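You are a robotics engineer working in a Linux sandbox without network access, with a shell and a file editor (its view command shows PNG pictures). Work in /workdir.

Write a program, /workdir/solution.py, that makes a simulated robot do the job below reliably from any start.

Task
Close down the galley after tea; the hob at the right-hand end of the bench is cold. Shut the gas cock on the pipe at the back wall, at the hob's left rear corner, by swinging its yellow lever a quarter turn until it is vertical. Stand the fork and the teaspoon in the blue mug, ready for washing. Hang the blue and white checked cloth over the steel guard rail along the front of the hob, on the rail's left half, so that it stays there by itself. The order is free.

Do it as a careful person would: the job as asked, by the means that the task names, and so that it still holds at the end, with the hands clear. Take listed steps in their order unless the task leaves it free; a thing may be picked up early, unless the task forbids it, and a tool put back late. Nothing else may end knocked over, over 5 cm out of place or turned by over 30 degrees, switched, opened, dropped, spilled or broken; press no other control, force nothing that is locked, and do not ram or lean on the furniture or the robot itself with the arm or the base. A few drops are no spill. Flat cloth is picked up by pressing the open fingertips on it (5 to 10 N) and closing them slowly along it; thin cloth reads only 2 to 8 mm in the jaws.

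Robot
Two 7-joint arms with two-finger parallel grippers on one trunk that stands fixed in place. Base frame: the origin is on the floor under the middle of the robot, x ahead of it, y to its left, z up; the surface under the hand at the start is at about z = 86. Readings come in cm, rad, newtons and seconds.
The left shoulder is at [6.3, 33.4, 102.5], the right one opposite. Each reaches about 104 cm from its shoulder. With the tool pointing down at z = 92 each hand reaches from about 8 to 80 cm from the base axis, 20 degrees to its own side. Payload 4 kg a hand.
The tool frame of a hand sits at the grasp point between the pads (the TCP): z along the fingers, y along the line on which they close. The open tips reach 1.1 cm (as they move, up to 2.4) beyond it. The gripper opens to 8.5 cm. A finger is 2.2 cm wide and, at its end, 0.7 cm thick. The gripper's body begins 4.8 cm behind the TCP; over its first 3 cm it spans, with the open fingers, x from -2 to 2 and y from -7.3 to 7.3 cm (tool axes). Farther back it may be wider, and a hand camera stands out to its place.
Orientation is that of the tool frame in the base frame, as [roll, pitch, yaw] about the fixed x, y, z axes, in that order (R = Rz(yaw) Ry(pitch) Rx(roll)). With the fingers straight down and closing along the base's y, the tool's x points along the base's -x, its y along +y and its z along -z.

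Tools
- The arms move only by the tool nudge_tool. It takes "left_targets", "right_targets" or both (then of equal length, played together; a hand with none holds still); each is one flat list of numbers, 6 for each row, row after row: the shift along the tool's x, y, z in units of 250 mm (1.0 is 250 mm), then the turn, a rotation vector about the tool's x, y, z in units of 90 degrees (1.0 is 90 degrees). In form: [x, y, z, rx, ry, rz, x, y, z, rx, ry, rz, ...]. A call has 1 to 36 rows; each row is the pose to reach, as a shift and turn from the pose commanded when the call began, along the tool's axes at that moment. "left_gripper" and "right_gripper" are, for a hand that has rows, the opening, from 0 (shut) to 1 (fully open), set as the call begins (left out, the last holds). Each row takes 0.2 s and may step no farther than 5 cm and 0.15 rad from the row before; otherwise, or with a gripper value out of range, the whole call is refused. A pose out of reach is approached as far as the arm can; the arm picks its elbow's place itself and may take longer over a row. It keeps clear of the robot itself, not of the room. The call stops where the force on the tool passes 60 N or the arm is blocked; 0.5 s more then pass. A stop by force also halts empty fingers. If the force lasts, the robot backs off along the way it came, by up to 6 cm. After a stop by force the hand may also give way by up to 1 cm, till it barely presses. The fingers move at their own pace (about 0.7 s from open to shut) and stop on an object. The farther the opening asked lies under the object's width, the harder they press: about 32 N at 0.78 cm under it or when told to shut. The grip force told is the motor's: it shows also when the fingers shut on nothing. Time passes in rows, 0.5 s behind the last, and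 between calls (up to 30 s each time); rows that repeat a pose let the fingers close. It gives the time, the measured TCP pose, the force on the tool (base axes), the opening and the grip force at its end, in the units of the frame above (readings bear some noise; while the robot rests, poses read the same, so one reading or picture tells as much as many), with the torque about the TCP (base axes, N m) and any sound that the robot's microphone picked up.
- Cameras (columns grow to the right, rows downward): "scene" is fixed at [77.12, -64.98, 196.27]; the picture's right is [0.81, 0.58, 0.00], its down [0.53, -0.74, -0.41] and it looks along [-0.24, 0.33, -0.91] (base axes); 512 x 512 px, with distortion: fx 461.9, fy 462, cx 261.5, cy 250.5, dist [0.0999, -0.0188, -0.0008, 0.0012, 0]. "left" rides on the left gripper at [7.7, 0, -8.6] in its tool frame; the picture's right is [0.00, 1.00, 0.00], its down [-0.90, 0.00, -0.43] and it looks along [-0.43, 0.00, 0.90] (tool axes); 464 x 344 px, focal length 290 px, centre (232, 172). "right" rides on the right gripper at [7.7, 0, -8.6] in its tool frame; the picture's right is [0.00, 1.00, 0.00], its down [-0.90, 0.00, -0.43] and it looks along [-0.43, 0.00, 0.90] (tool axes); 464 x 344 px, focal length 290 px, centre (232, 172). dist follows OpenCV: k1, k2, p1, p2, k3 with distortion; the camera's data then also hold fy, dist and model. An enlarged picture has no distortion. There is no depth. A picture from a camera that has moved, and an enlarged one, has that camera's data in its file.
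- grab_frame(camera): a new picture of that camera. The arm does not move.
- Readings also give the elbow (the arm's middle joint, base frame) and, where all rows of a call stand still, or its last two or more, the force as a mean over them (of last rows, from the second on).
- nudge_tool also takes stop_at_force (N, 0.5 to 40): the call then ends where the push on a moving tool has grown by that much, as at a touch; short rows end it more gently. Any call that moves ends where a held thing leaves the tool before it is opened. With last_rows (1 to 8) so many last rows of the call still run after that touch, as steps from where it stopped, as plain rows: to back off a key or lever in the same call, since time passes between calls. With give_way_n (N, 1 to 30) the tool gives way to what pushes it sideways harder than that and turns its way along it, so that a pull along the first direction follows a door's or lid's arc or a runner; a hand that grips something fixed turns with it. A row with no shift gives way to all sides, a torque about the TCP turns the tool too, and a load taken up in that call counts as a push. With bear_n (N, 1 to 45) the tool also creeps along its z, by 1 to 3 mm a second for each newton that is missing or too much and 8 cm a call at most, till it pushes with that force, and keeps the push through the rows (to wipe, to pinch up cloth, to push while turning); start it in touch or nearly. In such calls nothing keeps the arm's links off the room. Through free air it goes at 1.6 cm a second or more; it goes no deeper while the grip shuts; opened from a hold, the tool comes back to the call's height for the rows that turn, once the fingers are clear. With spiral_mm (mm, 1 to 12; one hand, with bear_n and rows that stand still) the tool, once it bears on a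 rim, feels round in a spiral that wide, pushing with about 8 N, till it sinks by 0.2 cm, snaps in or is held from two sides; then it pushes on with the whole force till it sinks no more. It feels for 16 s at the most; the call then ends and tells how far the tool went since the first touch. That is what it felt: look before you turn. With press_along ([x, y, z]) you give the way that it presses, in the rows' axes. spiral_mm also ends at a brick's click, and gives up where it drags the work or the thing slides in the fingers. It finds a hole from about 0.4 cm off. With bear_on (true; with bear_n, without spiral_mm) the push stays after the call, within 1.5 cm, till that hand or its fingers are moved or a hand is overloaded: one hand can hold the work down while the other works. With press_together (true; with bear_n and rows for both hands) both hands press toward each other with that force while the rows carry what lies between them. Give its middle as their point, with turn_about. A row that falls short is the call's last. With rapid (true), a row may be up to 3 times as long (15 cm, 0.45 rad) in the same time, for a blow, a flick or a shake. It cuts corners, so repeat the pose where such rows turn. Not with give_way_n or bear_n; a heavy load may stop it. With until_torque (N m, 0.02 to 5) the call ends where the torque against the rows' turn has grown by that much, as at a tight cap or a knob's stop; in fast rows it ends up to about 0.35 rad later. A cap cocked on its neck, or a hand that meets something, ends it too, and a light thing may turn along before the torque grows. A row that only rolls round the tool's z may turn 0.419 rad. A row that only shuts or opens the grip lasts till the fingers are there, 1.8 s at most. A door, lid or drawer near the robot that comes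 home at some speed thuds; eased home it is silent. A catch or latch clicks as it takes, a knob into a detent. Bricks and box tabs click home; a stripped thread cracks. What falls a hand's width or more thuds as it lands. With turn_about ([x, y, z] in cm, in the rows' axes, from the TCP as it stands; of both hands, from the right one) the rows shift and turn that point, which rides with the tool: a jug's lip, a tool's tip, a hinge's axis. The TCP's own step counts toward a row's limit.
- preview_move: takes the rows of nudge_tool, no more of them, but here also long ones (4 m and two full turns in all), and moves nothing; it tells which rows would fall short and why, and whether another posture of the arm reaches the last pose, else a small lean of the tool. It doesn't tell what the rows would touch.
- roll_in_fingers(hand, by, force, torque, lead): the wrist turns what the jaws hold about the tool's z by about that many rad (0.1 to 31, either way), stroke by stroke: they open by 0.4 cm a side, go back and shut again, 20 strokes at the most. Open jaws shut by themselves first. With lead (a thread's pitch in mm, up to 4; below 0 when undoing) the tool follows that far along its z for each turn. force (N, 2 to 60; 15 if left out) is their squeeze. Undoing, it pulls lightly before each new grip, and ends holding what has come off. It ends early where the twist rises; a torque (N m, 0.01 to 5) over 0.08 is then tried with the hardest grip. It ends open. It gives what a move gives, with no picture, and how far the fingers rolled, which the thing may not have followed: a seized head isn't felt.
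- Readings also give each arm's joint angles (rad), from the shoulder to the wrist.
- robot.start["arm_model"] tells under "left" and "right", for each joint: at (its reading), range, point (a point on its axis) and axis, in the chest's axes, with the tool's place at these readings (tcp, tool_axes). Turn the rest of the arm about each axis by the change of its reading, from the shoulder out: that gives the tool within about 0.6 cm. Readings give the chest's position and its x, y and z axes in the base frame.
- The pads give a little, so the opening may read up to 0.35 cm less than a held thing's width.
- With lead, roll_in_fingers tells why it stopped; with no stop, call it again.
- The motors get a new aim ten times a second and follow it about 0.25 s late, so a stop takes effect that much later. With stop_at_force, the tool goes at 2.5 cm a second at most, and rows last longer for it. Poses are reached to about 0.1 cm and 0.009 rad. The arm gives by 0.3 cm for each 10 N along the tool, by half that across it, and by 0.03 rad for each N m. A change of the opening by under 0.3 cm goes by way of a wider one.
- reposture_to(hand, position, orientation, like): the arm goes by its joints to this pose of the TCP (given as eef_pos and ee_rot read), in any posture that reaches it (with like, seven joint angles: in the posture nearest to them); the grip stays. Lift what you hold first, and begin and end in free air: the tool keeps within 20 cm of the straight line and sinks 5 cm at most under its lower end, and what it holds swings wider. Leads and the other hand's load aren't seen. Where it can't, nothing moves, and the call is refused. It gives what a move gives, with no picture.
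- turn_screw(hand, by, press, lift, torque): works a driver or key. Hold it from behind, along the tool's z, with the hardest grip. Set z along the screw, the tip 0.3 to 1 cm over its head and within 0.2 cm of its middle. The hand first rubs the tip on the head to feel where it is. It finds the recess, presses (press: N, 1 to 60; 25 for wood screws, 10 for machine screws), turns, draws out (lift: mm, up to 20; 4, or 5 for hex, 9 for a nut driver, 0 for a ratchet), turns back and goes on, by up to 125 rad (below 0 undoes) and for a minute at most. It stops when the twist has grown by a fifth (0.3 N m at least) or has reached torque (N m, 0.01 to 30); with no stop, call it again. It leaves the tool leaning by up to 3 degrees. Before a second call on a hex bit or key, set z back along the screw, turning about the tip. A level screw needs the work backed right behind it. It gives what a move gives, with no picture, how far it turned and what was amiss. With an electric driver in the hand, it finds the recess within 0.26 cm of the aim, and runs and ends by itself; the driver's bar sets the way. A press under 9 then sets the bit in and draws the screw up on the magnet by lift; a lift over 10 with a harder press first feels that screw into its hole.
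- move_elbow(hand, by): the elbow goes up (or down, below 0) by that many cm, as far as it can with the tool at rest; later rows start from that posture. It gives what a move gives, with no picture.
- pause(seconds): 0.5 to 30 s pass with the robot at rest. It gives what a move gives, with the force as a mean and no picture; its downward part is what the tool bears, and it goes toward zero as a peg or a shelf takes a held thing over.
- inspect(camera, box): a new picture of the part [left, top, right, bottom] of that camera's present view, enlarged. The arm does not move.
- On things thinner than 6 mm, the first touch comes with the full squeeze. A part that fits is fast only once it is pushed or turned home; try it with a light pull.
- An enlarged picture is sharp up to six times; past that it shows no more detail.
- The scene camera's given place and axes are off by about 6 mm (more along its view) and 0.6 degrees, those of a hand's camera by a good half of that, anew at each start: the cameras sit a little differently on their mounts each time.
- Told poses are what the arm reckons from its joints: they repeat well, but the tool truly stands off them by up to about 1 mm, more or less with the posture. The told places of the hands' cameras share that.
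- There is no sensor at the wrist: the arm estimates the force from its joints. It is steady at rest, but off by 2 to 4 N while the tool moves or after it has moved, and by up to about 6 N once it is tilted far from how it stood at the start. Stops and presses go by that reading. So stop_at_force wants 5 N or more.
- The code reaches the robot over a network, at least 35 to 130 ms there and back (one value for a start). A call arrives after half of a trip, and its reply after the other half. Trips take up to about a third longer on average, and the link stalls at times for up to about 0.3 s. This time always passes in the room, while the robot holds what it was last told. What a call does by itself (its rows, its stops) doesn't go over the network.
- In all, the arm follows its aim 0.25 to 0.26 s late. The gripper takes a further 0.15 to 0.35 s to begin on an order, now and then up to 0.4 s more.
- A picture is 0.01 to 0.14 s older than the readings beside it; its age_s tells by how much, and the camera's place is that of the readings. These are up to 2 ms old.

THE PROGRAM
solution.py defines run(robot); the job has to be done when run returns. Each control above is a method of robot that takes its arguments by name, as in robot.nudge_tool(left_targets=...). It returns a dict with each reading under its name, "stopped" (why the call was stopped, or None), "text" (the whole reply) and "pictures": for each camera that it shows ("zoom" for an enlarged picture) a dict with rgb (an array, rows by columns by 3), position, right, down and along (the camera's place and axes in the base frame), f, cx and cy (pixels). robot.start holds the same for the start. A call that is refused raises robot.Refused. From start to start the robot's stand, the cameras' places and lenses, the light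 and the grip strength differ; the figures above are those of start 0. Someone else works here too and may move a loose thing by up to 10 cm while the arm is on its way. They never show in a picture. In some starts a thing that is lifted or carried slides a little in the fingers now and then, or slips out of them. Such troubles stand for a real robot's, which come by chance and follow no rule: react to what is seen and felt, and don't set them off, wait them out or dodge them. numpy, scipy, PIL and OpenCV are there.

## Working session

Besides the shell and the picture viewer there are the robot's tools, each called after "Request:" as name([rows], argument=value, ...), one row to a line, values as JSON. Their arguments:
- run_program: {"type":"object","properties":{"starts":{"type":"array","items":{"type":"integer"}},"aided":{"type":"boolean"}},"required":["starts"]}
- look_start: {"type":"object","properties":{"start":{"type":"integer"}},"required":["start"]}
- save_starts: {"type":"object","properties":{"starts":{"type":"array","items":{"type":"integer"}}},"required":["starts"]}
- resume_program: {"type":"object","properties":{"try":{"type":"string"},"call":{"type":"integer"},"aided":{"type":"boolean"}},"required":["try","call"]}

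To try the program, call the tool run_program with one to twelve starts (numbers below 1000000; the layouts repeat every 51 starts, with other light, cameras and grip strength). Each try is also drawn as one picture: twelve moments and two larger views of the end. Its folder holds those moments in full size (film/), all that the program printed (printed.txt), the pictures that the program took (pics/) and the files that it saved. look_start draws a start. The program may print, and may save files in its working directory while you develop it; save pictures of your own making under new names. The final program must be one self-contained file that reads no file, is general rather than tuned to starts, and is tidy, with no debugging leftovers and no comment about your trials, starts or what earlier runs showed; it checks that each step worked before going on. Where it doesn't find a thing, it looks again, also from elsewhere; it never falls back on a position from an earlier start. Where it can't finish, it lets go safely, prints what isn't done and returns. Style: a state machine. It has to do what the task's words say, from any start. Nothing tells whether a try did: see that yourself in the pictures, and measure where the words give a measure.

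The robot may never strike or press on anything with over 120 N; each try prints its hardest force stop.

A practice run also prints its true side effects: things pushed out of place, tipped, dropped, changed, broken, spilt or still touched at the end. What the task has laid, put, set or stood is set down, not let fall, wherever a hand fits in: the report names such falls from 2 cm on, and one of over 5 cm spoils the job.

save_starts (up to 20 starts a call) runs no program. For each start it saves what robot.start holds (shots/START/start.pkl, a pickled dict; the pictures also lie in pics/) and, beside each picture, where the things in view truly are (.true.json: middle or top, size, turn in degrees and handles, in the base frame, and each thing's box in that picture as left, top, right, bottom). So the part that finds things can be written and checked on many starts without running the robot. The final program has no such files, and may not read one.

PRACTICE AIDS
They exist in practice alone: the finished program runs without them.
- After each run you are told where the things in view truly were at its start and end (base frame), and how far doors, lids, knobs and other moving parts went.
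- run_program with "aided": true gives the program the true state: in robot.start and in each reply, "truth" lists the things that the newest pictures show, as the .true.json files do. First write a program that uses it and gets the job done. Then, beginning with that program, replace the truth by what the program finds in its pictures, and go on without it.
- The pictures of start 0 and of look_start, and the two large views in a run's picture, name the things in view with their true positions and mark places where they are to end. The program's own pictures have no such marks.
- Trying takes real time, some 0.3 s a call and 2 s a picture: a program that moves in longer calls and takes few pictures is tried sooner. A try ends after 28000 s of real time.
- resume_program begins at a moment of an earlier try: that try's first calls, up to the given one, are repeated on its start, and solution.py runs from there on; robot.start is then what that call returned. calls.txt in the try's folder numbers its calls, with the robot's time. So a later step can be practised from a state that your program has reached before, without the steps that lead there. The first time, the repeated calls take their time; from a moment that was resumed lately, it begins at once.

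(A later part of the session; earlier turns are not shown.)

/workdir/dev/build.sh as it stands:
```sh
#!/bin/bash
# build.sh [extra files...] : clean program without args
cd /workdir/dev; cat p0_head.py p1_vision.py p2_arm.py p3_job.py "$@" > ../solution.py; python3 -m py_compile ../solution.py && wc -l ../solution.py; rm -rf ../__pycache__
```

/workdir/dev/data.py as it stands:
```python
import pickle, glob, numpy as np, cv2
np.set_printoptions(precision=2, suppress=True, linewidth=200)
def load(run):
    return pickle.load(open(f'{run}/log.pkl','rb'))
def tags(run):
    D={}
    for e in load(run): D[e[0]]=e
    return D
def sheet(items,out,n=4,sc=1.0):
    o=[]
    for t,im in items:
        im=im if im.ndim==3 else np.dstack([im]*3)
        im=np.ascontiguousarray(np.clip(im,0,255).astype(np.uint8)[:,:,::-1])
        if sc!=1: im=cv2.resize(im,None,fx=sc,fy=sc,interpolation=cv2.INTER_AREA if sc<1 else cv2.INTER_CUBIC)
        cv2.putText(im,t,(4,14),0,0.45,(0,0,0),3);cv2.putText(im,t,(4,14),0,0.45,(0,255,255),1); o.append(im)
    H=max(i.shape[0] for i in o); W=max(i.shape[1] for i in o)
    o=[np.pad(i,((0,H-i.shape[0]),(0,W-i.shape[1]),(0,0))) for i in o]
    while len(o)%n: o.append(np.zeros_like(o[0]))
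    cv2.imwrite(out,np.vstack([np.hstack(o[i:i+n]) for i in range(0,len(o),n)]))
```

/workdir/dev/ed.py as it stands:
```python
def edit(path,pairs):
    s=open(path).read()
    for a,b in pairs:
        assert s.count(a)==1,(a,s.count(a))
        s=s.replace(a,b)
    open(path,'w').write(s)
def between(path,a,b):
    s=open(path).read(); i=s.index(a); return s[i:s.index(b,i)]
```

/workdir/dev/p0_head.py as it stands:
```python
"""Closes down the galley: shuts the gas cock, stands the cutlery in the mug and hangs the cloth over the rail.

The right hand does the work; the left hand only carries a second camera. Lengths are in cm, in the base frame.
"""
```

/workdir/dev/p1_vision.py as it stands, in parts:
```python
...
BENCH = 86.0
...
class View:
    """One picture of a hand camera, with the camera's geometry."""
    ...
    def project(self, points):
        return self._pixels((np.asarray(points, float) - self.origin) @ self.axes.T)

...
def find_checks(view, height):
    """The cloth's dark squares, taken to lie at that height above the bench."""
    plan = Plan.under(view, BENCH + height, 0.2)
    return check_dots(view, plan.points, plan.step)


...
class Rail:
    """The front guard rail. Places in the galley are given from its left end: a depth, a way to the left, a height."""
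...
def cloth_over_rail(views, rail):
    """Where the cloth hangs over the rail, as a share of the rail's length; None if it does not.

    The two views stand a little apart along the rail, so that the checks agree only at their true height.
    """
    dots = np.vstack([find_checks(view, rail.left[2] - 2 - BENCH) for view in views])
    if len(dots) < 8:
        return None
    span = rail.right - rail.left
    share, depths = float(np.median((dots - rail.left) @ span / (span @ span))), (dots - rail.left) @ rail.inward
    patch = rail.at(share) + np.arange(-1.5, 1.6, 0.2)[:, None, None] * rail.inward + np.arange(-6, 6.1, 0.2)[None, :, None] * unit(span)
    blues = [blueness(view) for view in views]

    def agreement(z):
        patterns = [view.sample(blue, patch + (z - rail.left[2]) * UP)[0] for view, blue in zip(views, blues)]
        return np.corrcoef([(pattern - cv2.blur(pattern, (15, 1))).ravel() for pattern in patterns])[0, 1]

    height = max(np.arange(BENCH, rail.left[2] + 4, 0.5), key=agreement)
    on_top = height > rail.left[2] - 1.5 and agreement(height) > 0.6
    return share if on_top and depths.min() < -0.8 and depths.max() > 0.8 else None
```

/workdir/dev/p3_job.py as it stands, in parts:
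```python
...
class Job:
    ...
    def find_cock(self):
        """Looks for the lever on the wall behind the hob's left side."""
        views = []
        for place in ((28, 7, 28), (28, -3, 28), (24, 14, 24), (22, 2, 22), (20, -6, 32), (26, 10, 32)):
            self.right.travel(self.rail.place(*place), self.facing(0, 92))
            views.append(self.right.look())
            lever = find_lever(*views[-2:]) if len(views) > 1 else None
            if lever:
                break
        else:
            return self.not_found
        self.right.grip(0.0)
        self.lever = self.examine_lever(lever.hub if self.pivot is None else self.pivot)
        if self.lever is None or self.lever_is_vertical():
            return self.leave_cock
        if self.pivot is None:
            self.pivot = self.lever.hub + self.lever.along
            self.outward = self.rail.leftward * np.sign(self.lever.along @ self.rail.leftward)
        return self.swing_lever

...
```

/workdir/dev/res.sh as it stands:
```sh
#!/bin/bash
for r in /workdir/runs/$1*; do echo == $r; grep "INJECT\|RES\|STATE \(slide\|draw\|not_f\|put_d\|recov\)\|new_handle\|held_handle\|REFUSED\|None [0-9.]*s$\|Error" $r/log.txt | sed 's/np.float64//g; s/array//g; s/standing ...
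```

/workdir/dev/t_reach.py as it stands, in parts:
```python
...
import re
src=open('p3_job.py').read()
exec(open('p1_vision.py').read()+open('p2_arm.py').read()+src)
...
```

```bash
cd /workdir/dev; python3 - <<'E'
from ed import *
edit('p3_job.py',[('(24, 14, 24), (22, 2, 22), (20, -6, 32), (26, 10, 32))','(27, 14, 26), (30, 2, 23), (27, -6, 32), (28, 10, 33))')])
E
cat > t_cloth.py <<'E'
from data import *
import sys,re
exec(open('p1_vision.py').read())
items=[]
for run in sorted(glob.glob('../runs/0[23]*')):
    try: t=open(run+'/log.txt').read()
    except Exception: continue
    if 'check_cloth' not in t: continue
    P=load(run); m=re.findall(r'find_rail Rail\(left=array\((\[.*?\])\), right=array\((\[.*?\])',t)
    if m: rail=Rail(np.array(eval(m[0][0])),np.array(eval(m[0][1])))
    else:
        dy=[0,10,5][int(run.split('start')[1])%3]; rail=Rail(np.array([38.17,-36.46+dy,93.96]),np.array([37.87,-83.96+dy,93.96]))
    I=[i for i,p in enumerate(P) if p[0]=='check_cloth']
    for i in I[::2]:
        V=[View(P[j][2],P[j][3]) for j in (i,i+1)]
        dots=np.vstack([find_checks(v,rail.left[2]-2-BENCH) for v in V]); d=(dots-rail.left)@rail.inward
        r=cloth_over_rail(V,rail); print(run[8:],i,len(dots),d.min().round(1),d.max().round(1),r and round(r,2),end=' | ')
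        if r is None or len(dots)<16 or d.max()<2:
            im=V[0].rgb.copy()
            for u in V[0].project(dots): cv2.circle(im,tuple(u.astype(int)),2,(255,0,0),-1)
            items.append((f'{run[8:]}:{i} {r and round(r,2)}',im))
sheet(items[:12],'s1.png',n=4,sc=.8)
E
python3 t_cloth.py
```

```text
023_start200 46 18 -5.2 1.2 0.2 | 023_start201 44 26 -4.9 5.8 0.27 | 023_start202 37 19 -5.3 3.9 0.23 | 023_start203 40 26 -4.3 6.7 0.26 | 023_start204 37 20 -4.3 5.9 0.23 | 023_start205 42 12 -5.1 6.5 0.22 | 026_start206 37 24 -3.4 5.6 0.27 | 026_start207 42 16 -5.4 6.2 0.24 | 026_start208 61 25 -5.4 5.2 0.27 | 026_start209 37 19 -5.5 6.0 0.24 | 035_start0 7 25 -6.0 5.8 0.26 | 035_start1 7 17 -3.1 6.5 None | 035_start1 9 17 -2.5 7.1 None | 035_start1 16 23 -2.3 6.5 0.24 | 035_start2 7 19 -3.6 7.1 0.21 | 036_start10 55 20 -4.6 6.2 0.22 | 036_start14 71 22 -3.7 3.6 0.25 | 036_start19 58 29 -4.2 5.8 0.24 | 036_start6 50 24 -4.6 6.4 0.24 | 037_start6 15 18 -5.4 7.2 0.24 | 038_start210 37 29 -4.4 6.7 0.26 | 038_start211 37 26 -5.2 6.4 0.23 | 038_start212 53 18 -6.0 1.1 0.26 | 038_start213 81 23 -5.4 5.2 0.25 | 038_start214 37 28 -5.7 6.3 0.22 | 038_start215 37 20 -4.6 7.2 0.26 | 038_start216 37 17 -6.5 0.2 None | 038_start216 39 18 -5.1 3.9 0.26 | 038_start217 40 31 -4.3 6.1 0.24 | 
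```

View /workdir/dev/s1.png

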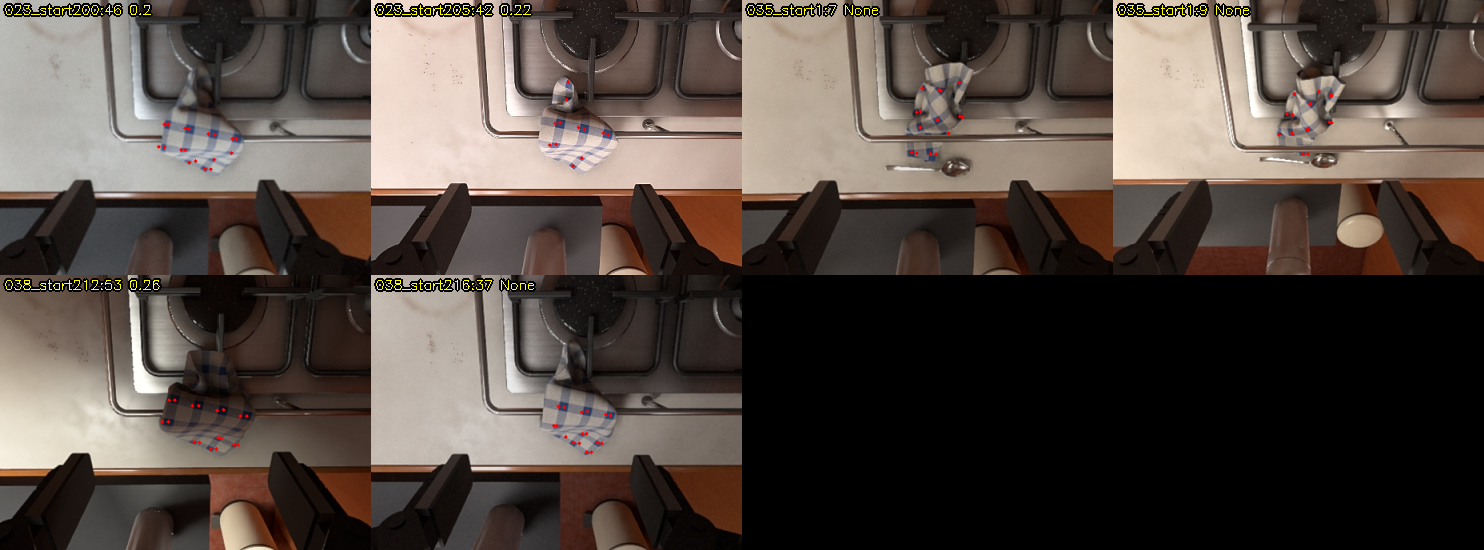

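```bash
cd /workdir/dev; python3 - <<'E'
from ed import *
edit('p1_vision.py',[('depths.min() < -0.8 and depths.max() > 0.8','depths.min() < -0.8 and depths.max() > -1.5')])
E
python3 t_cloth.py | tr '|' '\n' | grep None; ./build.sh hook.py
```

```text
 035_start1 7 17 -3.1 6.5 None 
 035_start1 9 17 -2.5 7.1 None 
1432 ../solution.py
```

Request:
run_program(starts=[218,219,220,221,222,223,224,225,226,227])

```text
start 218: the program ran to its end; ended at 275 s after 141 calls; force stops 0; side effects: none; picture: runs/039_start218/film.png
truly, at the start (base frame, cm): gas cock middle [94.4, -39.7, 105.0], turned to 90.0 degrees (shut 0.0, open 90.0); fork middle [63.0, -15.0, 87.1], turned -90.0 degrees; mug blue top [84.0, -19.0, 86.4], turned -90.0 degrees; teaspoon middle [31.0, -40.0, 86.7], turned -90.0 degrees; dish cloth middle [40.0, -12.9, 86.2], its own corners [[28.4, -0.9, 86.3], [28.2, -24.6, 86.1], [51.9, -24.3, 86.1], [51.9, -2.0, 86.1]], 97% lying open; cereal bowl middle [62.0, 8.5, 89.4], turned -90.0 degrees
truly, at the end (base frame, cm): gas cock middle [94.4, -37.0, 107.7], turned to -0.0 degrees (shut 0.0, open 90.0); fork middle [86.7, -16.6, 93.6], turned -136.0 degrees; mug blue top [84.3, -18.8, 86.4], turned -90.0 degrees; teaspoon middle [85.6, -18.3, 91.8], turned -144.0 degrees; dish cloth middle [37.6, -42.8, 91.0], its own corners [[35.0, -41.5, 86.2], [32.4, -45.0, 86.4], [36.0, -47.7, 89.7], [38.2, -36.8, 90.1]], 22% lying open; cereal bowl middle [62.0, 8.5, 89.4], turned -90.0 degrees; kitchen scale tare button middle [54.4, 26.5, 87.9], slid to -0.0 (shut 0.0, open 0.2); funnel middle [81.5, 12.0, 92.2], turned -90.0 degrees; milk pan middle [52.5, -68.2, 95.7], turned -180.0 degrees; kitchen scale middle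 [63.0, 32.0, 86.9], turned -90.0 degrees; spray bottle trigger middle [91.7, 4.4, 108.5], turned to -0.0 degrees (shut 0.0, open 20.0); flask cup middle [94.0, 12.0, 109.2], turned -90.0 degrees; lid middle [94.0, 21.5, 107.0], turned -90.0 degrees; vacuum flask middle [94.0, 12.0, 98.6], turned -90.0 degrees; spray bottle middle [93.0, 1.0, 99.5], turned -70.0 degrees; measuring jug middle [43.0, 43.5, 93.2], turned -90.0 degrees
truly, parts that move: gas cock turns from 0 (shut) to 90 (open) degrees: 90 at the start, -0 to 90 on the way, -0 at the end; kitchen scale tare button slides from 0 (shut) to 2 (open) mm: -0 at the start, -0 to -0 on the way, -0 at the end; hob front left knob turns from 0 (shut) to 160 (open) degrees: 0 at the start, 0 to 0 on the way, 0 at the end; galley light switch turns from 0 (shut) to 40 (open) degrees: 0 at the start, 0 to 0 on the way, 0 at the end; water pump switch turns from 0 (shut) to 40 (open) degrees: 40 at the start, 40 to 40 on the way, 40 at the end; spray bottle trigger turns from 0 (shut) to 20 (open) degrees: -0 at the start, -0 to -0 on the way, -0 at the end; dial turns from 0 (shut) to 355 (open) degrees: 0 at the start, 0 to 0 on the way, 0 at the end
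Done: shutting the gas cock
Done: standing the fork in the mug
Done: standing the teaspoon in the mug
Done: hanging the cloth over the rail

start 219: the program ran to its end; ended at 269 s after 141 calls; force stops 0; side effects: none; picture: runs/039_start219/film.png
truly, at the start (base frame, cm): gas cock middle [94.4, -44.7, 105.0], turned to 90.0 degrees (shut 0.0, open 90.0); fork middle [63.0, -20.0, 87.1], turned -90.0 degrees; mug blue top [84.0, -24.0, 86.4], turned -90.0 degrees; teaspoon middle [31.0, -45.0, 86.7], turned -90.0 degrees; dish cloth middle [40.0, -17.9, 86.2], its own corners [[28.4, -5.9, 86.3], [28.2, -29.6, 86.1], [51.9, -29.3, 86.1], [51.9, -7.0, 86.1]], 97% lying open; cereal bowl middle [62.0, 3.5, 89.4], turned -90.0 degrees; kitchen scale tare button middle [54.4, 21.5, 87.9], slid to -0.0 (shut 0.0, open 0.2)
truly, at the end (base frame, cm): gas cock middle [94.4, -42.0, 107.7], turned to -0.0 degrees (shut 0.0, open 90.0); fork middle [87.4, -22.2, 93.7], turned -144.0 degrees; mug blue top [84.6, -24.0, 86.4], turned -91.0 degrees; teaspoon middle [86.2, -23.8, 91.8], turned -148.0 degrees; dish cloth middle [38.8, -48.3, 90.5], its own corners [[33.0, -46.3, 86.1], [31.8, -50.8, 86.2], [43.8, -54.1, 86.9], [44.5, -49.5, 86.9]], 33% lying open; cereal bowl middle [62.0, 3.5, 89.4], turned -90.0 degrees; kitchen scale tare button middle [54.4, 21.5, 87.9], slid to -0.0 (shut 0.0, open 0.2); funnel middle [81.5, 7.0, 92.2], turned -90.0 degrees; spray bottle trigger middle [91.7, -0.6, 108.5], turned to -0.0 degrees (shut 0.0, open 20.0); milk pan middle [52.5, -73.2, 95.7], turned -180.0 degrees; kitchen scale middle [63.0, 27.0, 86.9], turned -90.0 degrees; flask cup middle [94.0, 7.0, 109.2], turned -90.0 degrees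; lid middle [94.0, 16.5, 107.0], turned -90.0 degrees; spray bottle middle [93.0, -4.0, 99.5], turned -70.0 degrees; vacuum flask middle [94.0, 7.0, 98.6], turned -90.0 degrees; water pump switch middle [96.4, -15.3, 121.2], turned to 40.0 degrees (shut 0.0, open 40.0)
truly, parts that move: gas cock turns from 0 (shut) to 90 (open) degrees: 90 at the start, -0 to 90 on the way, -0 at the end; kitchen scale tare button slides from 0 (shut) to 2 (open) mm: -0 at the start, -0 to -0 on the way, -0 at the end; hob front left knob turns from 0 (shut) to 160 (open) degrees: 0 at the start, 0 to 0 on the way, 0 at the end; galley light switch turns from 0 (shut) to 40 (open) degrees: 0 at the start, 0 to 0 on the way, 0 at the end; water pump switch turns from 0 (shut) to 40 (open) degrees: 40 at the start, 40 to 40 on the way, 40 at the end; dial turns from 0 (shut) to 355 (open) degrees: 0 at the start, 0 to 0 on the way, 0 at the end; spray bottle trigger turns from 0 (shut) to 20 (open) degrees: -0 at the start, -0 to -0 on the way, -0 at the end
Done: shutting the gas cock
Done: standing the fork in the mug
Done: standing the teaspoon in the mug
Done: hanging the cloth over the rail

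start 220: the program ran to its end; ended at 298 s after 153 calls; force stops 0; side effects: none; picture: runs/039_start220/film.png
truly, at the start (base frame, cm): gas cock middle [94.4, -34.8, 105.0], turned to 90.0 degrees (shut 0.0, open 90.0); fork middle [63.0, -10.0, 87.1], turned -90.0 degrees; mug blue top [84.0, -14.0, 86.4], turned -90.0 degrees; teaspoon middle [31.0, -35.0, 86.7], turned -90.0 degrees; dish cloth middle [40.0, -7.9, 86.2], its own corners [[28.4, 4.1, 86.3], [28.2, -19.6, 86.1], [51.9, -19.3, 86.1], [51.9, 3.0, 86.1]], 97% lying open; cereal bowl middle [62.0, 13.5, 89.4], turned -90.0 degrees
truly, at the end (base frame, cm): gas cock middle [94.4, -32.0, 107.7], turned to -0.0 degrees (shut 0.0, open 90.0); fork middle [86.7, -12.1, 93.6], turned -147.0 degrees; teaspoon middle [85.0, -13.5, 91.9], turned -146.0 degrees; dish cloth middle [37.8, -38.1, 90.5], its own corners [[38.9, -31.6, 86.6], [33.7, -42.7, 86.2], [40.9, -46.7, 88.3], [36.7, -35.1, 88.0]], 30% lying open; cereal bowl middle [62.0, 13.5, 89.4], turned -90.0 degrees; kitchen scale tare button middle [54.4, 31.5, 87.9], slid to -0.0 (shut 0.0, open 0.2); funnel middle [81.5, 17.0, 92.2], turned -90.0 degrees; spray bottle trigger middle [91.7, 9.4, 108.5], turned to -0.0 degrees (shut 0.0, open 20.0); milk pan middle [52.5, -63.2, 95.7], turned 180.0 degrees; kitchen scale middle [63.0, 37.0, 86.9], turned -90.0 degrees; flask cup middle [94.0, 17.0, 109.2], turned -90.0 degrees; lid middle [94.0, 26.5, 107.0], turned -90.0 degrees; vacuum flask middle [94.0, 17.0, 98.6], turned -90.0 degrees; spray bottle middle [93.0, 6.0, 99.5], turned -70.0 degrees; measuring jug middle [43.0, 48.5, 93.2], turned -90.0 degrees
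truly, parts that move: gas cock turns from 0 (shut) to 90 (open) degrees: 90 at the start, -0 to 90 on the way, -0 at the end; kitchen scale tare button slides from 0 (shut) to 2 (open) mm: -0 at the start, -0 to -0 on the way, -0 at the end; hob front left knob turns from 0 (shut) to 160 (open) degrees: 0 at the start, 0 to 0 on the way, 0 at the end; galley light switch turns from 0 (shut) to 40 (open) degrees: 0 at the start, 0 to 0 on the way, 0 at the end; water pump switch turns from 0 (shut) to 40 (open) degrees: 40 at the start, 40 to 40 on the way, 40 at the end; spray bottle trigger turns from 0 (shut) to 20 (open) degrees: -0 at the start, -0 to -0 on the way, -0 at the end; dial turns from 0 (shut) to 355 (open) degrees: 0 at the start, 0 to 0 on the way, 0 at the end
Done: shutting the gas cock
Done: standing the fork in the mug
Done: standing the teaspoon in the mug
Done: hanging the cloth over the rail

start 221: the program ran to its end; ended at 301 s after 164 calls; force stops 0; side effects: none; picture: runs/039_start221/film.png
truly, at the start (base frame, cm): gas cock middle [94.4, -39.8, 105.0], turned to 90.0 degrees (shut 0.0, open 90.0); fork middle [63.0, -15.0, 87.1], turned -90.0 degrees; mug blue top [84.0, -19.0, 86.4], turned -90.0 degrees; teaspoon middle [31.0, -40.0, 86.7], turned -90.0 degrees; dish cloth middle [40.0, -12.9, 86.2], its own corners [[28.4, -0.9, 86.3], [28.2, -24.6, 86.1], [51.9, -24.3, 86.1], [51.9, -2.0, 86.1]], 97% lying open; cereal bowl middle [62.0, 8.5, 89.4], turned -90.0 degrees
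truly, at the end (base frame, cm): gas cock middle [94.4, -37.0, 107.7], turned to -0.0 degrees (shut 0.0, open 90.0); fork middle [86.6, -17.0, 93.6], turned -145.0 degrees; teaspoon middle [85.7, -19.0, 91.6], turned -149.0 degrees; dish cloth middle [37.6, -42.8, 90.9], its own corners [[35.1, -40.6, 86.1], [33.9, -45.7, 86.4], [36.8, -45.6, 91.1], [38.4, -37.6, 89.2]], 23% lying open; cereal bowl middle [62.0, 8.5, 89.4], turned -90.0 degrees; kitchen scale tare button middle [54.4, 26.5, 87.9], slid to -0.0 (shut 0.0, open 0.2); funnel middle [81.5, 12.0, 92.2], turned -90.0 degrees; milk pan middle [52.5, -68.2, 95.7], turned 180.0 degrees; kitchen scale middle [63.0, 32.0, 86.9], turned -90.0 degrees; spray bottle trigger middle [91.7, 4.4, 108.5], turned to -0.0 degrees (shut 0.0, open 20.0); flask cup middle [94.0, 12.0, 109.2], turned -90.0 degrees; lid middle [94.0, 21.5, 107.0], turned -90.0 degrees; vacuum flask middle [94.0, 12.0, 98.6], turned -90.0 degrees; spray bottle middle [93.0, 1.0, 99.5], turned -70.0 degrees; measuring jug middle [43.0, 43.5, 93.2], turned -90.0 degrees
truly, parts that move: gas cock turns from 0 (shut) to 90 (open) degrees: 90 at the start, -0 to 90 on the way, -0 at the end; kitchen scale tare button slides from 0 (shut) to 2 (open) mm: -0 at the start, -0 to -0 on the way, -0 at the end; hob front left knob turns from 0 (shut) to 160 (open) degrees: 0 at the start, 0 to 0 on the way, 0 at the end; galley light switch turns from 0 (shut) to 40 (open) degrees: 0 at the start, 0 to 0 on the way, 0 at the end; water pump switch turns from 0 (shut) to 40 (open) degrees: 40 at the start, 40 to 40 on the way, 40 at the end; spray bottle trigger turns from 0 (shut) to 20 (open) degrees: -0 at the start, -0 to -0 on the way, -0 at the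 end; dial turns from 0 (shut) to 355 (open) degrees: 0 at the start, 0 to 0 on the way, 0 at the end
Trouble while standing the teaspoon in the mug: the thing slipped out of the fingers
Done: shutting the gas cock
Done: standing the fork in the mug
Done: standing the teaspoon in the mug
Done: hanging the cloth over the rail

start 222: the program ran to its end; ended at 292 s after 158 calls; force stops 0; side effects: none; picture: runs/039_start222/film.png
truly, at the start (base frame, cm): gas cock middle [94.4, -44.7, 105.0], turned to 90.0 degrees (shut 0.0, open 90.0); fork middle [63.0, -20.0, 87.1], turned -90.0 degrees; mug blue top [84.0, -24.0, 86.4], turned -90.0 degrees; teaspoon middle [31.0, -45.0, 86.7], turned -90.0 degrees; dish cloth middle [40.0, -17.9, 86.2], its own corners [[28.4, -5.9, 86.3], [28.2, -29.6, 86.1], [51.9, -29.3, 86.1], [51.9, -7.0, 86.1]], 97% lying open; cereal bowl middle [62.0, 3.5, 89.4], turned -90.0 degrees; kitchen scale tare button middle [54.4, 21.5, 87.9], slid to -0.0 (shut 0.0, open 0.2)
truly, at the end (base frame, cm): gas cock middle [94.4, -42.0, 107.7], turned to -0.0 degrees (shut 0.0, open 90.0); fork middle [86.7, -22.1, 93.7], turned -149.0 degrees; mug blue top [84.0, -24.0, 86.4], turned -90.0 degrees; teaspoon middle [84.8, -22.6, 91.8], turned -146.0 degrees; dish cloth middle [37.7, -47.8, 90.9], its own corners [[35.8, -47.5, 86.1], [32.2, -50.1, 86.3], [36.6, -52.8, 89.0], [38.7, -46.8, 86.9]], 22% lying open; cereal bowl middle [62.0, 3.5, 89.4], turned -90.0 degrees; funnel middle [81.5, 7.0, 92.2], turned -90.0 degrees; kitchen scale middle [63.0, 27.0, 86.9], turned -90.0 degrees; milk pan middle [52.5, -73.2, 95.7], turned -180.0 degrees; spray bottle trigger middle [91.7, -0.6, 108.5], turned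 to -0.0 degrees (shut 0.0, open 20.0); flask cup middle [94.0, 7.0, 109.2], turned -90.0 degrees; lid middle [94.0, 16.5, 107.0], turned -90.0 degrees; vacuum flask middle [94.0, 7.0, 98.6], turned -90.0 degrees; spray bottle middle [93.0, -4.0, 99.5], turned -70.0 degrees; measuring jug middle [43.0, 38.5, 93.2], turned -90.0 degrees
truly, parts that move: gas cock turns from 0 (shut) to 90 (open) degrees: 90 at the start, -0 to 90 on the way, -0 at the end; kitchen scale tare button slides from 0 (shut) to 2 (open) mm: -0 at the start, -0 to -0 on the way, -0 at the end; hob front left knob turns from 0 (shut) to 160 (open) degrees: 0 at the start, 0 to 0 on the way, 0 at the end; galley light switch turns from 0 (shut) to 40 (open) degrees: 0 at the start, 0 to 0 on the way, 0 at the end; water pump switch turns from 0 (shut) to 40 (open) degrees: 40 at the start, 40 to 40 on the way, 40 at the end; spray bottle trigger turns from 0 (shut) to 20 (open) degrees: -0 at the start, -0 to -0 on the way, -0 at the end; dial turns from 0 (shut) to 355 (open) degrees: 0 at the start, 0 to 0 on the way, 0 at the end
Trouble while standing the teaspoon in the mug: the thing slipped out of the fingers
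Done: shutting the gas cock
Done: standing the fork in the mug
Done: standing the teaspoon in the mug
Done: hanging the cloth over the rail

start 223: the program ran to its end; ended at 285 s after 141 calls; force stops 0; side effects: none; picture: runs/039_start223/film.png
truly, at the start (base frame, cm): gas cock middle [94.4, -34.8, 105.0], turned to 90.0 degrees (shut 0.0, open 90.0); fork middle [63.0, -10.0, 87.1], turned -90.0 degrees; mug blue top [84.0, -14.0, 86.4], turned -90.0 degrees; teaspoon middle [31.0, -35.0, 86.7], turned -90.0 degrees; dish cloth middle [40.0, -7.9, 86.2], its own corners [[28.4, 4.1, 86.3], [28.2, -19.6, 86.1], [51.9, -19.3, 86.1], [51.9, 3.0, 86.1]], 97% lying open; cereal bowl middle [62.0, 13.5, 89.4], turned -90.0 degrees; kitchen scale tare button middle [54.4, 31.5, 87.9], slid to -0.0 (shut 0.0, open 0.2)
truly, at the end (base frame, cm): gas cock middle [94.4, -32.0, 107.7], turned to -0.0 degrees (shut 0.0, open 90.0); fork middle [87.4, -12.3, 93.7], turned -155.0 degrees; teaspoon middle [85.3, -12.9, 91.7], turned -141.0 degrees; dish cloth middle [37.9, -37.9, 90.8], its own corners [[34.8, -36.1, 86.1], [31.9, -40.9, 86.2], [39.0, -44.2, 86.7], [38.1, -32.8, 88.2]], 28% lying open; cereal bowl middle [62.0, 13.5, 89.4], turned -90.0 degrees; funnel middle [81.5, 17.0, 92.2], turned -90.0 degrees; spray bottle trigger middle [91.7, 9.4, 108.5], turned to -0.0 degrees (shut 0.0, open 20.0); kitchen scale middle [63.0, 37.0, 86.9], turned -90.0 degrees; milk pan middle [52.5, -63.2, 95.7], turned 180.0 degrees; flask cup middle [94.0, 17.0, 109.2], turned -90.0 degrees; lid middle [94.0, 26.5, 107.0], turned -90.0 degrees; vacuum flask middle [94.0, 17.0, 98.6], turned -90.0 degrees; spray bottle middle [93.0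, 6.0, 99.5], turned -70.0 degrees; measuring jug middle [43.0, 48.5, 93.2], turned -90.0 degrees
truly, parts that move: gas cock turns from 0 (shut) to 90 (open) degrees: 90 at the start, -0 to 90 on the way, -0 at the end; kitchen scale tare button slides from 0 (shut) to 2 (open) mm: -0 at the start, -0 to -0 on the way, -0 at the end; hob front left knob turns from 0 (shut) to 160 (open) degrees: 0 at the start, 0 to 0 on the way, 0 at the end; galley light switch turns from 0 (shut) to 40 (open) degrees: 0 at the start, 0 to 0 on the way, 0 at the end; water pump switch turns from 0 (shut) to 40 (open) degrees: 40 at the start, 40 to 40 on the way, 40 at the end; spray bottle trigger turns from 0 (shut) to 20 (open) degrees: -0 at the start, -0 to -0 on the way, -0 at the end; dial turns from 0 (shut) to 355 (open) degrees: 0 at the start, 0 to 0 on the way, 0 at the end
Done: shutting the gas cock
Done: standing the fork in the mug
Done: standing the teaspoon in the mug
Done: hanging the cloth over the rail

start 224: the program ran to its end; ended at 265 s after 141 calls; force stops 0; side effects: none; picture: runs/039_start224/film.png
truly, at the start (base frame, cm): gas cock middle [94.4, -39.7, 105.0], turned to 90.0 degrees (shut 0.0, open 90.0); fork middle [63.0, -15.0, 87.1], turned -90.0 degrees; mug blue top [84.0, -19.0, 86.4], turned -90.0 degrees; teaspoon middle [31.0, -40.0, 86.7], turned -90.0 degrees; dish cloth middle [40.0, -12.9, 86.2], its own corners [[28.4, -0.9, 86.3], [28.2, -24.6, 86.1], [51.9, -24.3, 86.1], [51.9, -2.0, 86.1]], 97% lying open; cereal bowl middle [62.0, 8.5, 89.4], turned -90.0 degrees
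truly, at the end (base frame, cm): gas cock middle [94.4, -37.0, 107.7], turned to -0.0 degrees (shut 0.0, open 90.0); fork middle [86.4, -16.7, 93.7], turned -135.0 degrees; mug blue top [84.0, -18.9, 86.4], turned -90.0 degrees; teaspoon middle [85.4, -18.4, 91.8], turned -142.0 degrees; dish cloth middle [37.1, -43.7, 90.8], its own corners [[34.4, -39.6, 86.6], [32.1, -47.7, 86.4], [37.2, -48.1, 90.5], [39.2, -36.5, 90.4]], 28% lying open; cereal bowl middle [62.0, 8.5, 89.4], turned -90.0 degrees; funnel middle [81.5, 12.0, 92.2], turned -90.0 degrees; milk pan middle [52.5, -68.2, 95.7], turned -180.0 degrees; kitchen scale middle [63.0, 32.0, 86.9], turned -90.0 degrees; spray bottle trigger middle [91.7, 4.4, 108.5], turned to -0.0 degrees (shut 0.0, open 20.0); flask cup middle [94.0, 12.0, 109.2], turned -90.0 degrees; lid middle [94.0, 21.5, 107.0], turned -90.0 degrees; vacuum flask middle [94.0, 12.0, 98.6], turned -90.0 degrees; spray bottle middle [93.0, 1.0, 99.5], turned -70.0 degrees; measuring jug middle [43.0, 43.5, 93.2], turned -90.0 degrees
truly, parts that move: gas cock turns from 0 (shut) to 90 (open) degrees: 90 at the start, -0 to 90 on the way, -0 at the end; kitchen scale tare button slides from 0 (shut) to 2 (open) mm: -0 at the start, -0 to -0 on the way, -0 at the end; hob front left knob turns from 0 (shut) to 160 (open) degrees: 0 at the start, 0 to 0 on the way, 0 at the end; galley light switch turns from 0 (shut) to 40 (open) degrees: 0 at the start, 0 to 0 on the way, 0 at the end; water pump switch turns from 0 (shut) to 40 (open) degrees: 40 at the start, 40 to 40 on the way, 40 at the end; spray bottle trigger turns from 0 (shut) to 20 (open) degrees: -0 at the start, -0 to -0 on the way, -0 at the end; dial turns from 0 (shut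) to 355 (open) degrees: 0 at the start, 0 to 0 on the way, 0 at the end
Done: shutting the gas cock
Done: standing the fork in the mug
Done: standing the teaspoon in the mug
Done: hanging the cloth over the rail

start 225: the program ran to its end; ended at 270 s after 141 calls; force stops 0; side effects: none; picture: runs/039_start225/film.png
truly, at the start (base frame, cm): gas cock middle [94.4, -44.8, 105.0], turned to 90.0 degrees (shut 0.0, open 90.0); fork middle [63.0, -20.0, 87.1], turned -90.0 degrees; mug blue top [84.0, -24.0, 86.4], turned -90.0 degrees; teaspoon middle [31.0, -45.0, 86.7], turned -90.0 degrees; dish cloth middle [40.0, -17.9, 86.2], its own corners [[28.4, -5.9, 86.3], [28.2, -29.6, 86.1], [51.9, -29.3, 86.1], [51.9, -7.0, 86.1]], 97% lying open; cereal bowl middle [62.0, 3.5, 89.4], turned -90.0 degrees; kitchen scale tare button middle [54.4, 21.5, 87.9], slid to -0.0 (shut 0.0, open 0.2)
truly, at the end (base frame, cm): gas cock middle [94.4, -42.0, 107.7], turned to -0.0 degrees (shut 0.0, open 90.0); fork middle [86.6, -22.0, 93.6], turned -146.0 degrees; mug blue top [84.0, -24.0, 86.4], turned -90.0 degrees; teaspoon middle [85.3, -23.6, 91.8], turned -165.0 degrees; dish cloth middle [37.8, -48.5, 91.2], its own corners [[33.8, -47.7, 86.2], [32.3, -50.6, 86.2], [39.0, -56.4, 88.5], [39.9, -53.5, 87.8]], 26% lying open; cereal bowl middle [62.0, 3.5, 89.4], turned -90.0 degrees; funnel middle [81.5, 7.0, 92.2], turned -90.0 degrees; kitchen scale middle [63.0, 27.0, 86.9], turned -90.0 degrees; milk pan middle [52.5, -73.2, 95.7], turned 180.0 degrees; spray bottle trigger middle [91.7, -0.6, 108.5], turned to -0.0 degrees (shut 0.0, open 20.0); flask cup middle [94.0, 7.0, 109.2], turned -90.0 degrees; vacuum flask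 middle [94.0, 7.0, 98.6], turned -90.0 degrees; spray bottle middle [93.0, -4.0, 99.5], turned -70.0 degrees; measuring jug middle [43.0, 38.5, 93.2], turned -90.0 degrees
truly, parts that move: gas cock turns from 0 (shut) to 90 (open) degrees: 90 at the start, -0 to 90 on the way, -0 at the end; kitchen scale tare button slides from 0 (shut) to 2 (open) mm: -0 at the start, -0 to -0 on the way, -0 at the end; hob front left knob turns from 0 (shut) to 160 (open) degrees: 0 at the start, 0 to 0 on the way, 0 at the end; galley light switch turns from 0 (shut) to 40 (open) degrees: 0 at the start, 0 to 0 on the way, 0 at the end; spray bottle trigger turns from 0 (shut) to 20 (open) degrees: -0 at the start, -0 to -0 on the way, -0 at the end; dial turns from 0 (shut) to 355 (open) degrees: 0 at the start, 0 to 0 on the way, 0 at the end; water pump switch turns from 0 (shut) to 40 (open) degrees: 40 at the start, 40 to 40 on the way, 40 at the end
Done: shutting the gas cock
Done: standing the fork in the mug
Done: standing the teaspoon in the mug
Done: hanging the cloth over the rail

start 226: the program ran to its end; ended at 274 s after 141 calls; force stops 0; side effects: none; picture: runs/039_start226/film.png
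truly, at the start (base frame, cm): gas cock middle [94.4, -34.8, 105.0], turned to 90.0 degrees (shut 0.0, open 90.0); fork middle [63.0, -10.0, 87.1], turned -90.0 degrees; mug blue top [84.0, -14.0, 86.4], turned -90.0 degrees; teaspoon middle [31.0, -35.0, 86.7], turned -90.0 degrees; dish cloth middle [40.0, -7.9, 86.2], its own corners [[28.4, 4.1, 86.3], [28.2, -19.6, 86.1], [51.9, -19.3, 86.1], [51.9, 3.0, 86.1]], 97% lying open; cereal bowl middle [62.0, 13.5, 89.4], turned -90.0 degrees; kitchen scale tare button middle [54.4, 31.5, 87.9], slid to -0.0 (shut 0.0, open 0.2)
truly, at the end (base frame, cm): gas cock middle [94.4, -32.0, 107.7], turned to -0.0 degrees (shut 0.0, open 90.0); fork middle [86.7, -12.0, 93.6], turned -146.0 degrees; mug blue top [84.1, -13.9, 86.4], turned -90.0 degrees; teaspoon middle [85.5, -13.6, 91.7], turned -151.0 degrees; dish cloth middle [37.7, -38.4, 91.3], its own corners [[33.6, -35.5, 86.2], [32.0, -41.9, 86.2], [37.7, -40.5, 88.4], [38.3, -33.5, 90.1]], 24% lying open; cereal bowl middle [62.0, 13.5, 89.4], turned -90.0 degrees; funnel middle [81.5, 17.0, 92.2], turned -90.0 degrees; spray bottle trigger middle [91.7, 9.4, 108.5], turned to -0.0 degrees (shut 0.0, open 20.0); milk pan middle [52.5, -63.2, 95.7], turned 180.0 degrees; kitchen scale middle [63.0, 37.0, 86.9], turned -90.0 degrees; flask cup middle [94.0, 17.0, 109.2], turned -90.0 degrees; lid middle [94.0, 26.5, 107.0], turned -90.0 degrees; vacuum flask middle [94.0, 17.0, 98.6], turned -90.0 degrees; spray bottle middle [93.0, 6.0, 99.5], turned -70.0 degrees; water pump switch middle [96.4, -5.3, 121.2], turned to 40.0 degrees (shut 0.0, open 40.0); measuring jug middle [43.0, 48.5, 93.2], turned -90.0 degrees
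truly, parts that move: gas cock turns from 0 (shut) to 90 (open) degrees: 90 at the start, -0 to 90 on the way, -0 at the end; kitchen scale tare button slides from 0 (shut) to 2 (open) mm: -0 at the start, -0 to -0 on the way, -0 at the end; hob front left knob turns from 0 (shut) to 160 (open) degrees: 0 at the start, 0 to 0 on the way, 0 at the end; galley light switch turns from 0 (shut) to 40 (open) degrees: 0 at the start, 0 to 0 on the way, 0 at the end; water pump switch turns from 0 (shut) to 40 (open) degrees: 40 at the start, 40 to 40 on the way, 40 at the end; dial turns from 0 (shut) to 355 (open) degrees: 0 at the start, 0 to 0 on the way, 0 at the end; spray bottle trigger turns from 0 (shut) to 20 (open) degrees: -0 at the start, -0 to -0 on the way, -0 at the end
Done: shutting the gas cock
Done: standing the fork in the mug
Done: standing the teaspoon in the mug
Done: hanging the cloth over the rail

start 227: the program ran to its end; ended at 273 s after 141 calls; force stops 0; side effects: none; picture: runs/039_start227/film.png
truly, at the start (base frame, cm): gas cock middle [94.4, -39.8, 105.0], turned to 90.0 degrees (shut 0.0, open 90.0); fork middle [63.0, -15.0, 87.1], turned -90.0 degrees; mug blue top [84.0, -19.0, 86.4], turned -90.0 degrees; teaspoon middle [31.0, -40.0, 86.7], turned -90.0 degrees; dish cloth middle [40.0, -12.9, 86.2], its own corners [[28.4, -0.9, 86.3], [28.2, -24.6, 86.1], [51.9, -24.3, 86.1], [51.9, -2.0, 86.1]], 97% lying open; cereal bowl middle [62.0, 8.5, 89.4], turned -90.0 degrees; kitchen scale tare button middle [54.4, 26.5, 87.9], slid to -0.0 (shut 0.0, open 0.2)
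truly, at the end (base frame, cm): gas cock middle [94.4, -37.0, 107.7], turned to -0.0 degrees (shut 0.0, open 90.0); fork middle [86.7, -17.1, 93.6], turned -147.0 degrees; mug blue top [84.0, -19.0, 86.4], turned -90.0 degrees; teaspoon middle [85.5, -18.9, 91.8], turned -152.0 degrees; dish cloth middle [37.9, -43.2, 91.2], its own corners [[33.7, -40.3, 86.4], [32.3, -47.0, 86.2], [38.4, -49.5, 88.4], [39.9, -47.7, 88.4]], 23% lying open; cereal bowl middle [62.0, 8.5, 89.4], turned -90.0 degrees; funnel middle [81.5, 12.0, 92.2], turned -90.0 degrees; kitchen scale middle [63.0, 32.0, 86.9], turned -90.0 degrees; spray bottle trigger middle [91.7, 4.4, 108.5], turned to -0.0 degrees (shut 0.0, open 20.0); milk pan middle [52.5, -68.2, 95.7], turned 180.0 degrees; flask cup middle [94.0, 12.0, 109.2], turned -90.0 degrees; lid middle [94.0, 21.5, 107.0], turned -90.0 degrees; vacuum flask middle [94.0, 12.0, 98.6], turned -90.0 degrees; spray bottle middle [93.0, 1.0, 99.5], turned -70.0 degrees; measuring jug middle [43.0, 43.5, 93.2], turned -90.0 degrees
truly, parts that move: gas cock turns from 0 (shut) to 90 (open) degrees: 90 at the start, -0 to 90 on the way, -0 at the end; kitchen scale tare button slides from 0 (shut) to 2 (open) mm: -0 at the start, -0 to -0 on the way, -0 at the end; hob front left knob turns from 0 (shut) to 160 (open) degrees: 0 at the start, 0 to 0 on the way, 0 at the end; galley light switch turns from 0 (shut) to 40 (open) degrees: 0 at the start, 0 to 0 on the way, 0 at the end; water pump switch turns from 0 (shut) to 40 (open) degrees: 40 at the start, 40 to 40 on the way, 40 at the end; spray bottle trigger turns from 0 (shut) to 20 (open) degrees: -0 at the start, -0 to -0 on the way, -0 at the end; dial turns from 0 (shut)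 to 355 (open) degrees: 0 at the start, 0 to 0 on the way, 0 at the end
Done: shutting the gas cock
Done: standing the fork in the mug
Done: standing the teaspoon in the mug
Done: hanging the cloth over the rail
```

View /workdir/runs/039_start225/film.png

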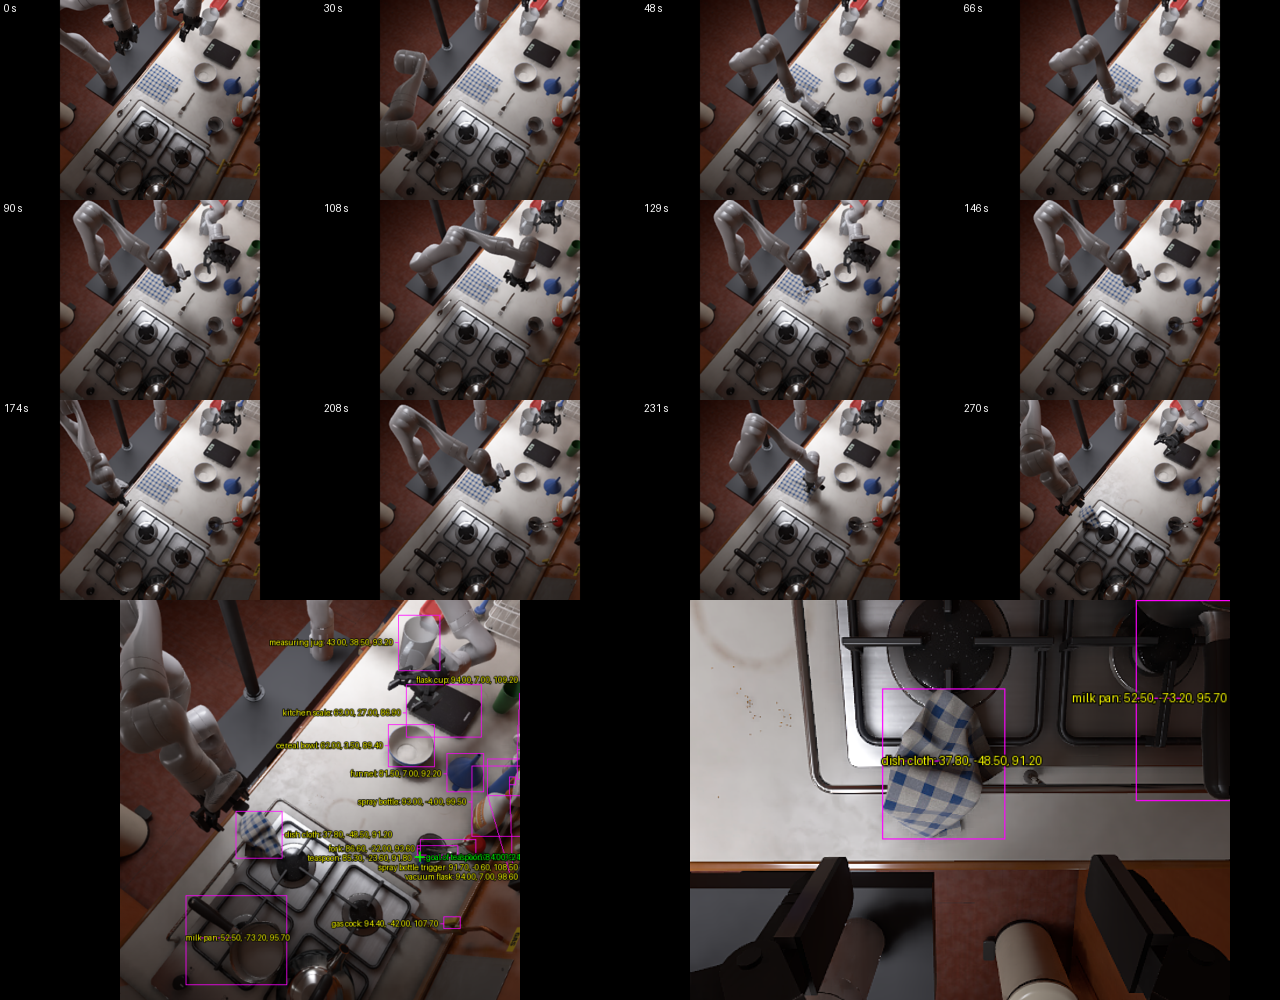

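```bash
cd /workdir/dev; cp ../solution.py /tmp/sol_039.py; cat p0_head.py p1_vision.py p2_arm.py p3_job.py > solution_v2.py; ls ../runs/039_start225/film; grep -h "None\|REFUSED" ../runs/039*/log.txt | sed 's/ [0-9.]*s$//' | sort | uniq -c
```

```text
00_0s.png
01_30s.png
02_48s.png
03_66s.png
04_90s.png
05_108s.png
06_129s.png
07_146s.png
08_174s.png
09_208s.png
10_231s.png
11_270s.png
      1      find_mug None
      1      retrace_handle None
     10   REFUSED reposture_to it found no way there; nothing moved
     10 STATE survey t None call None 
```

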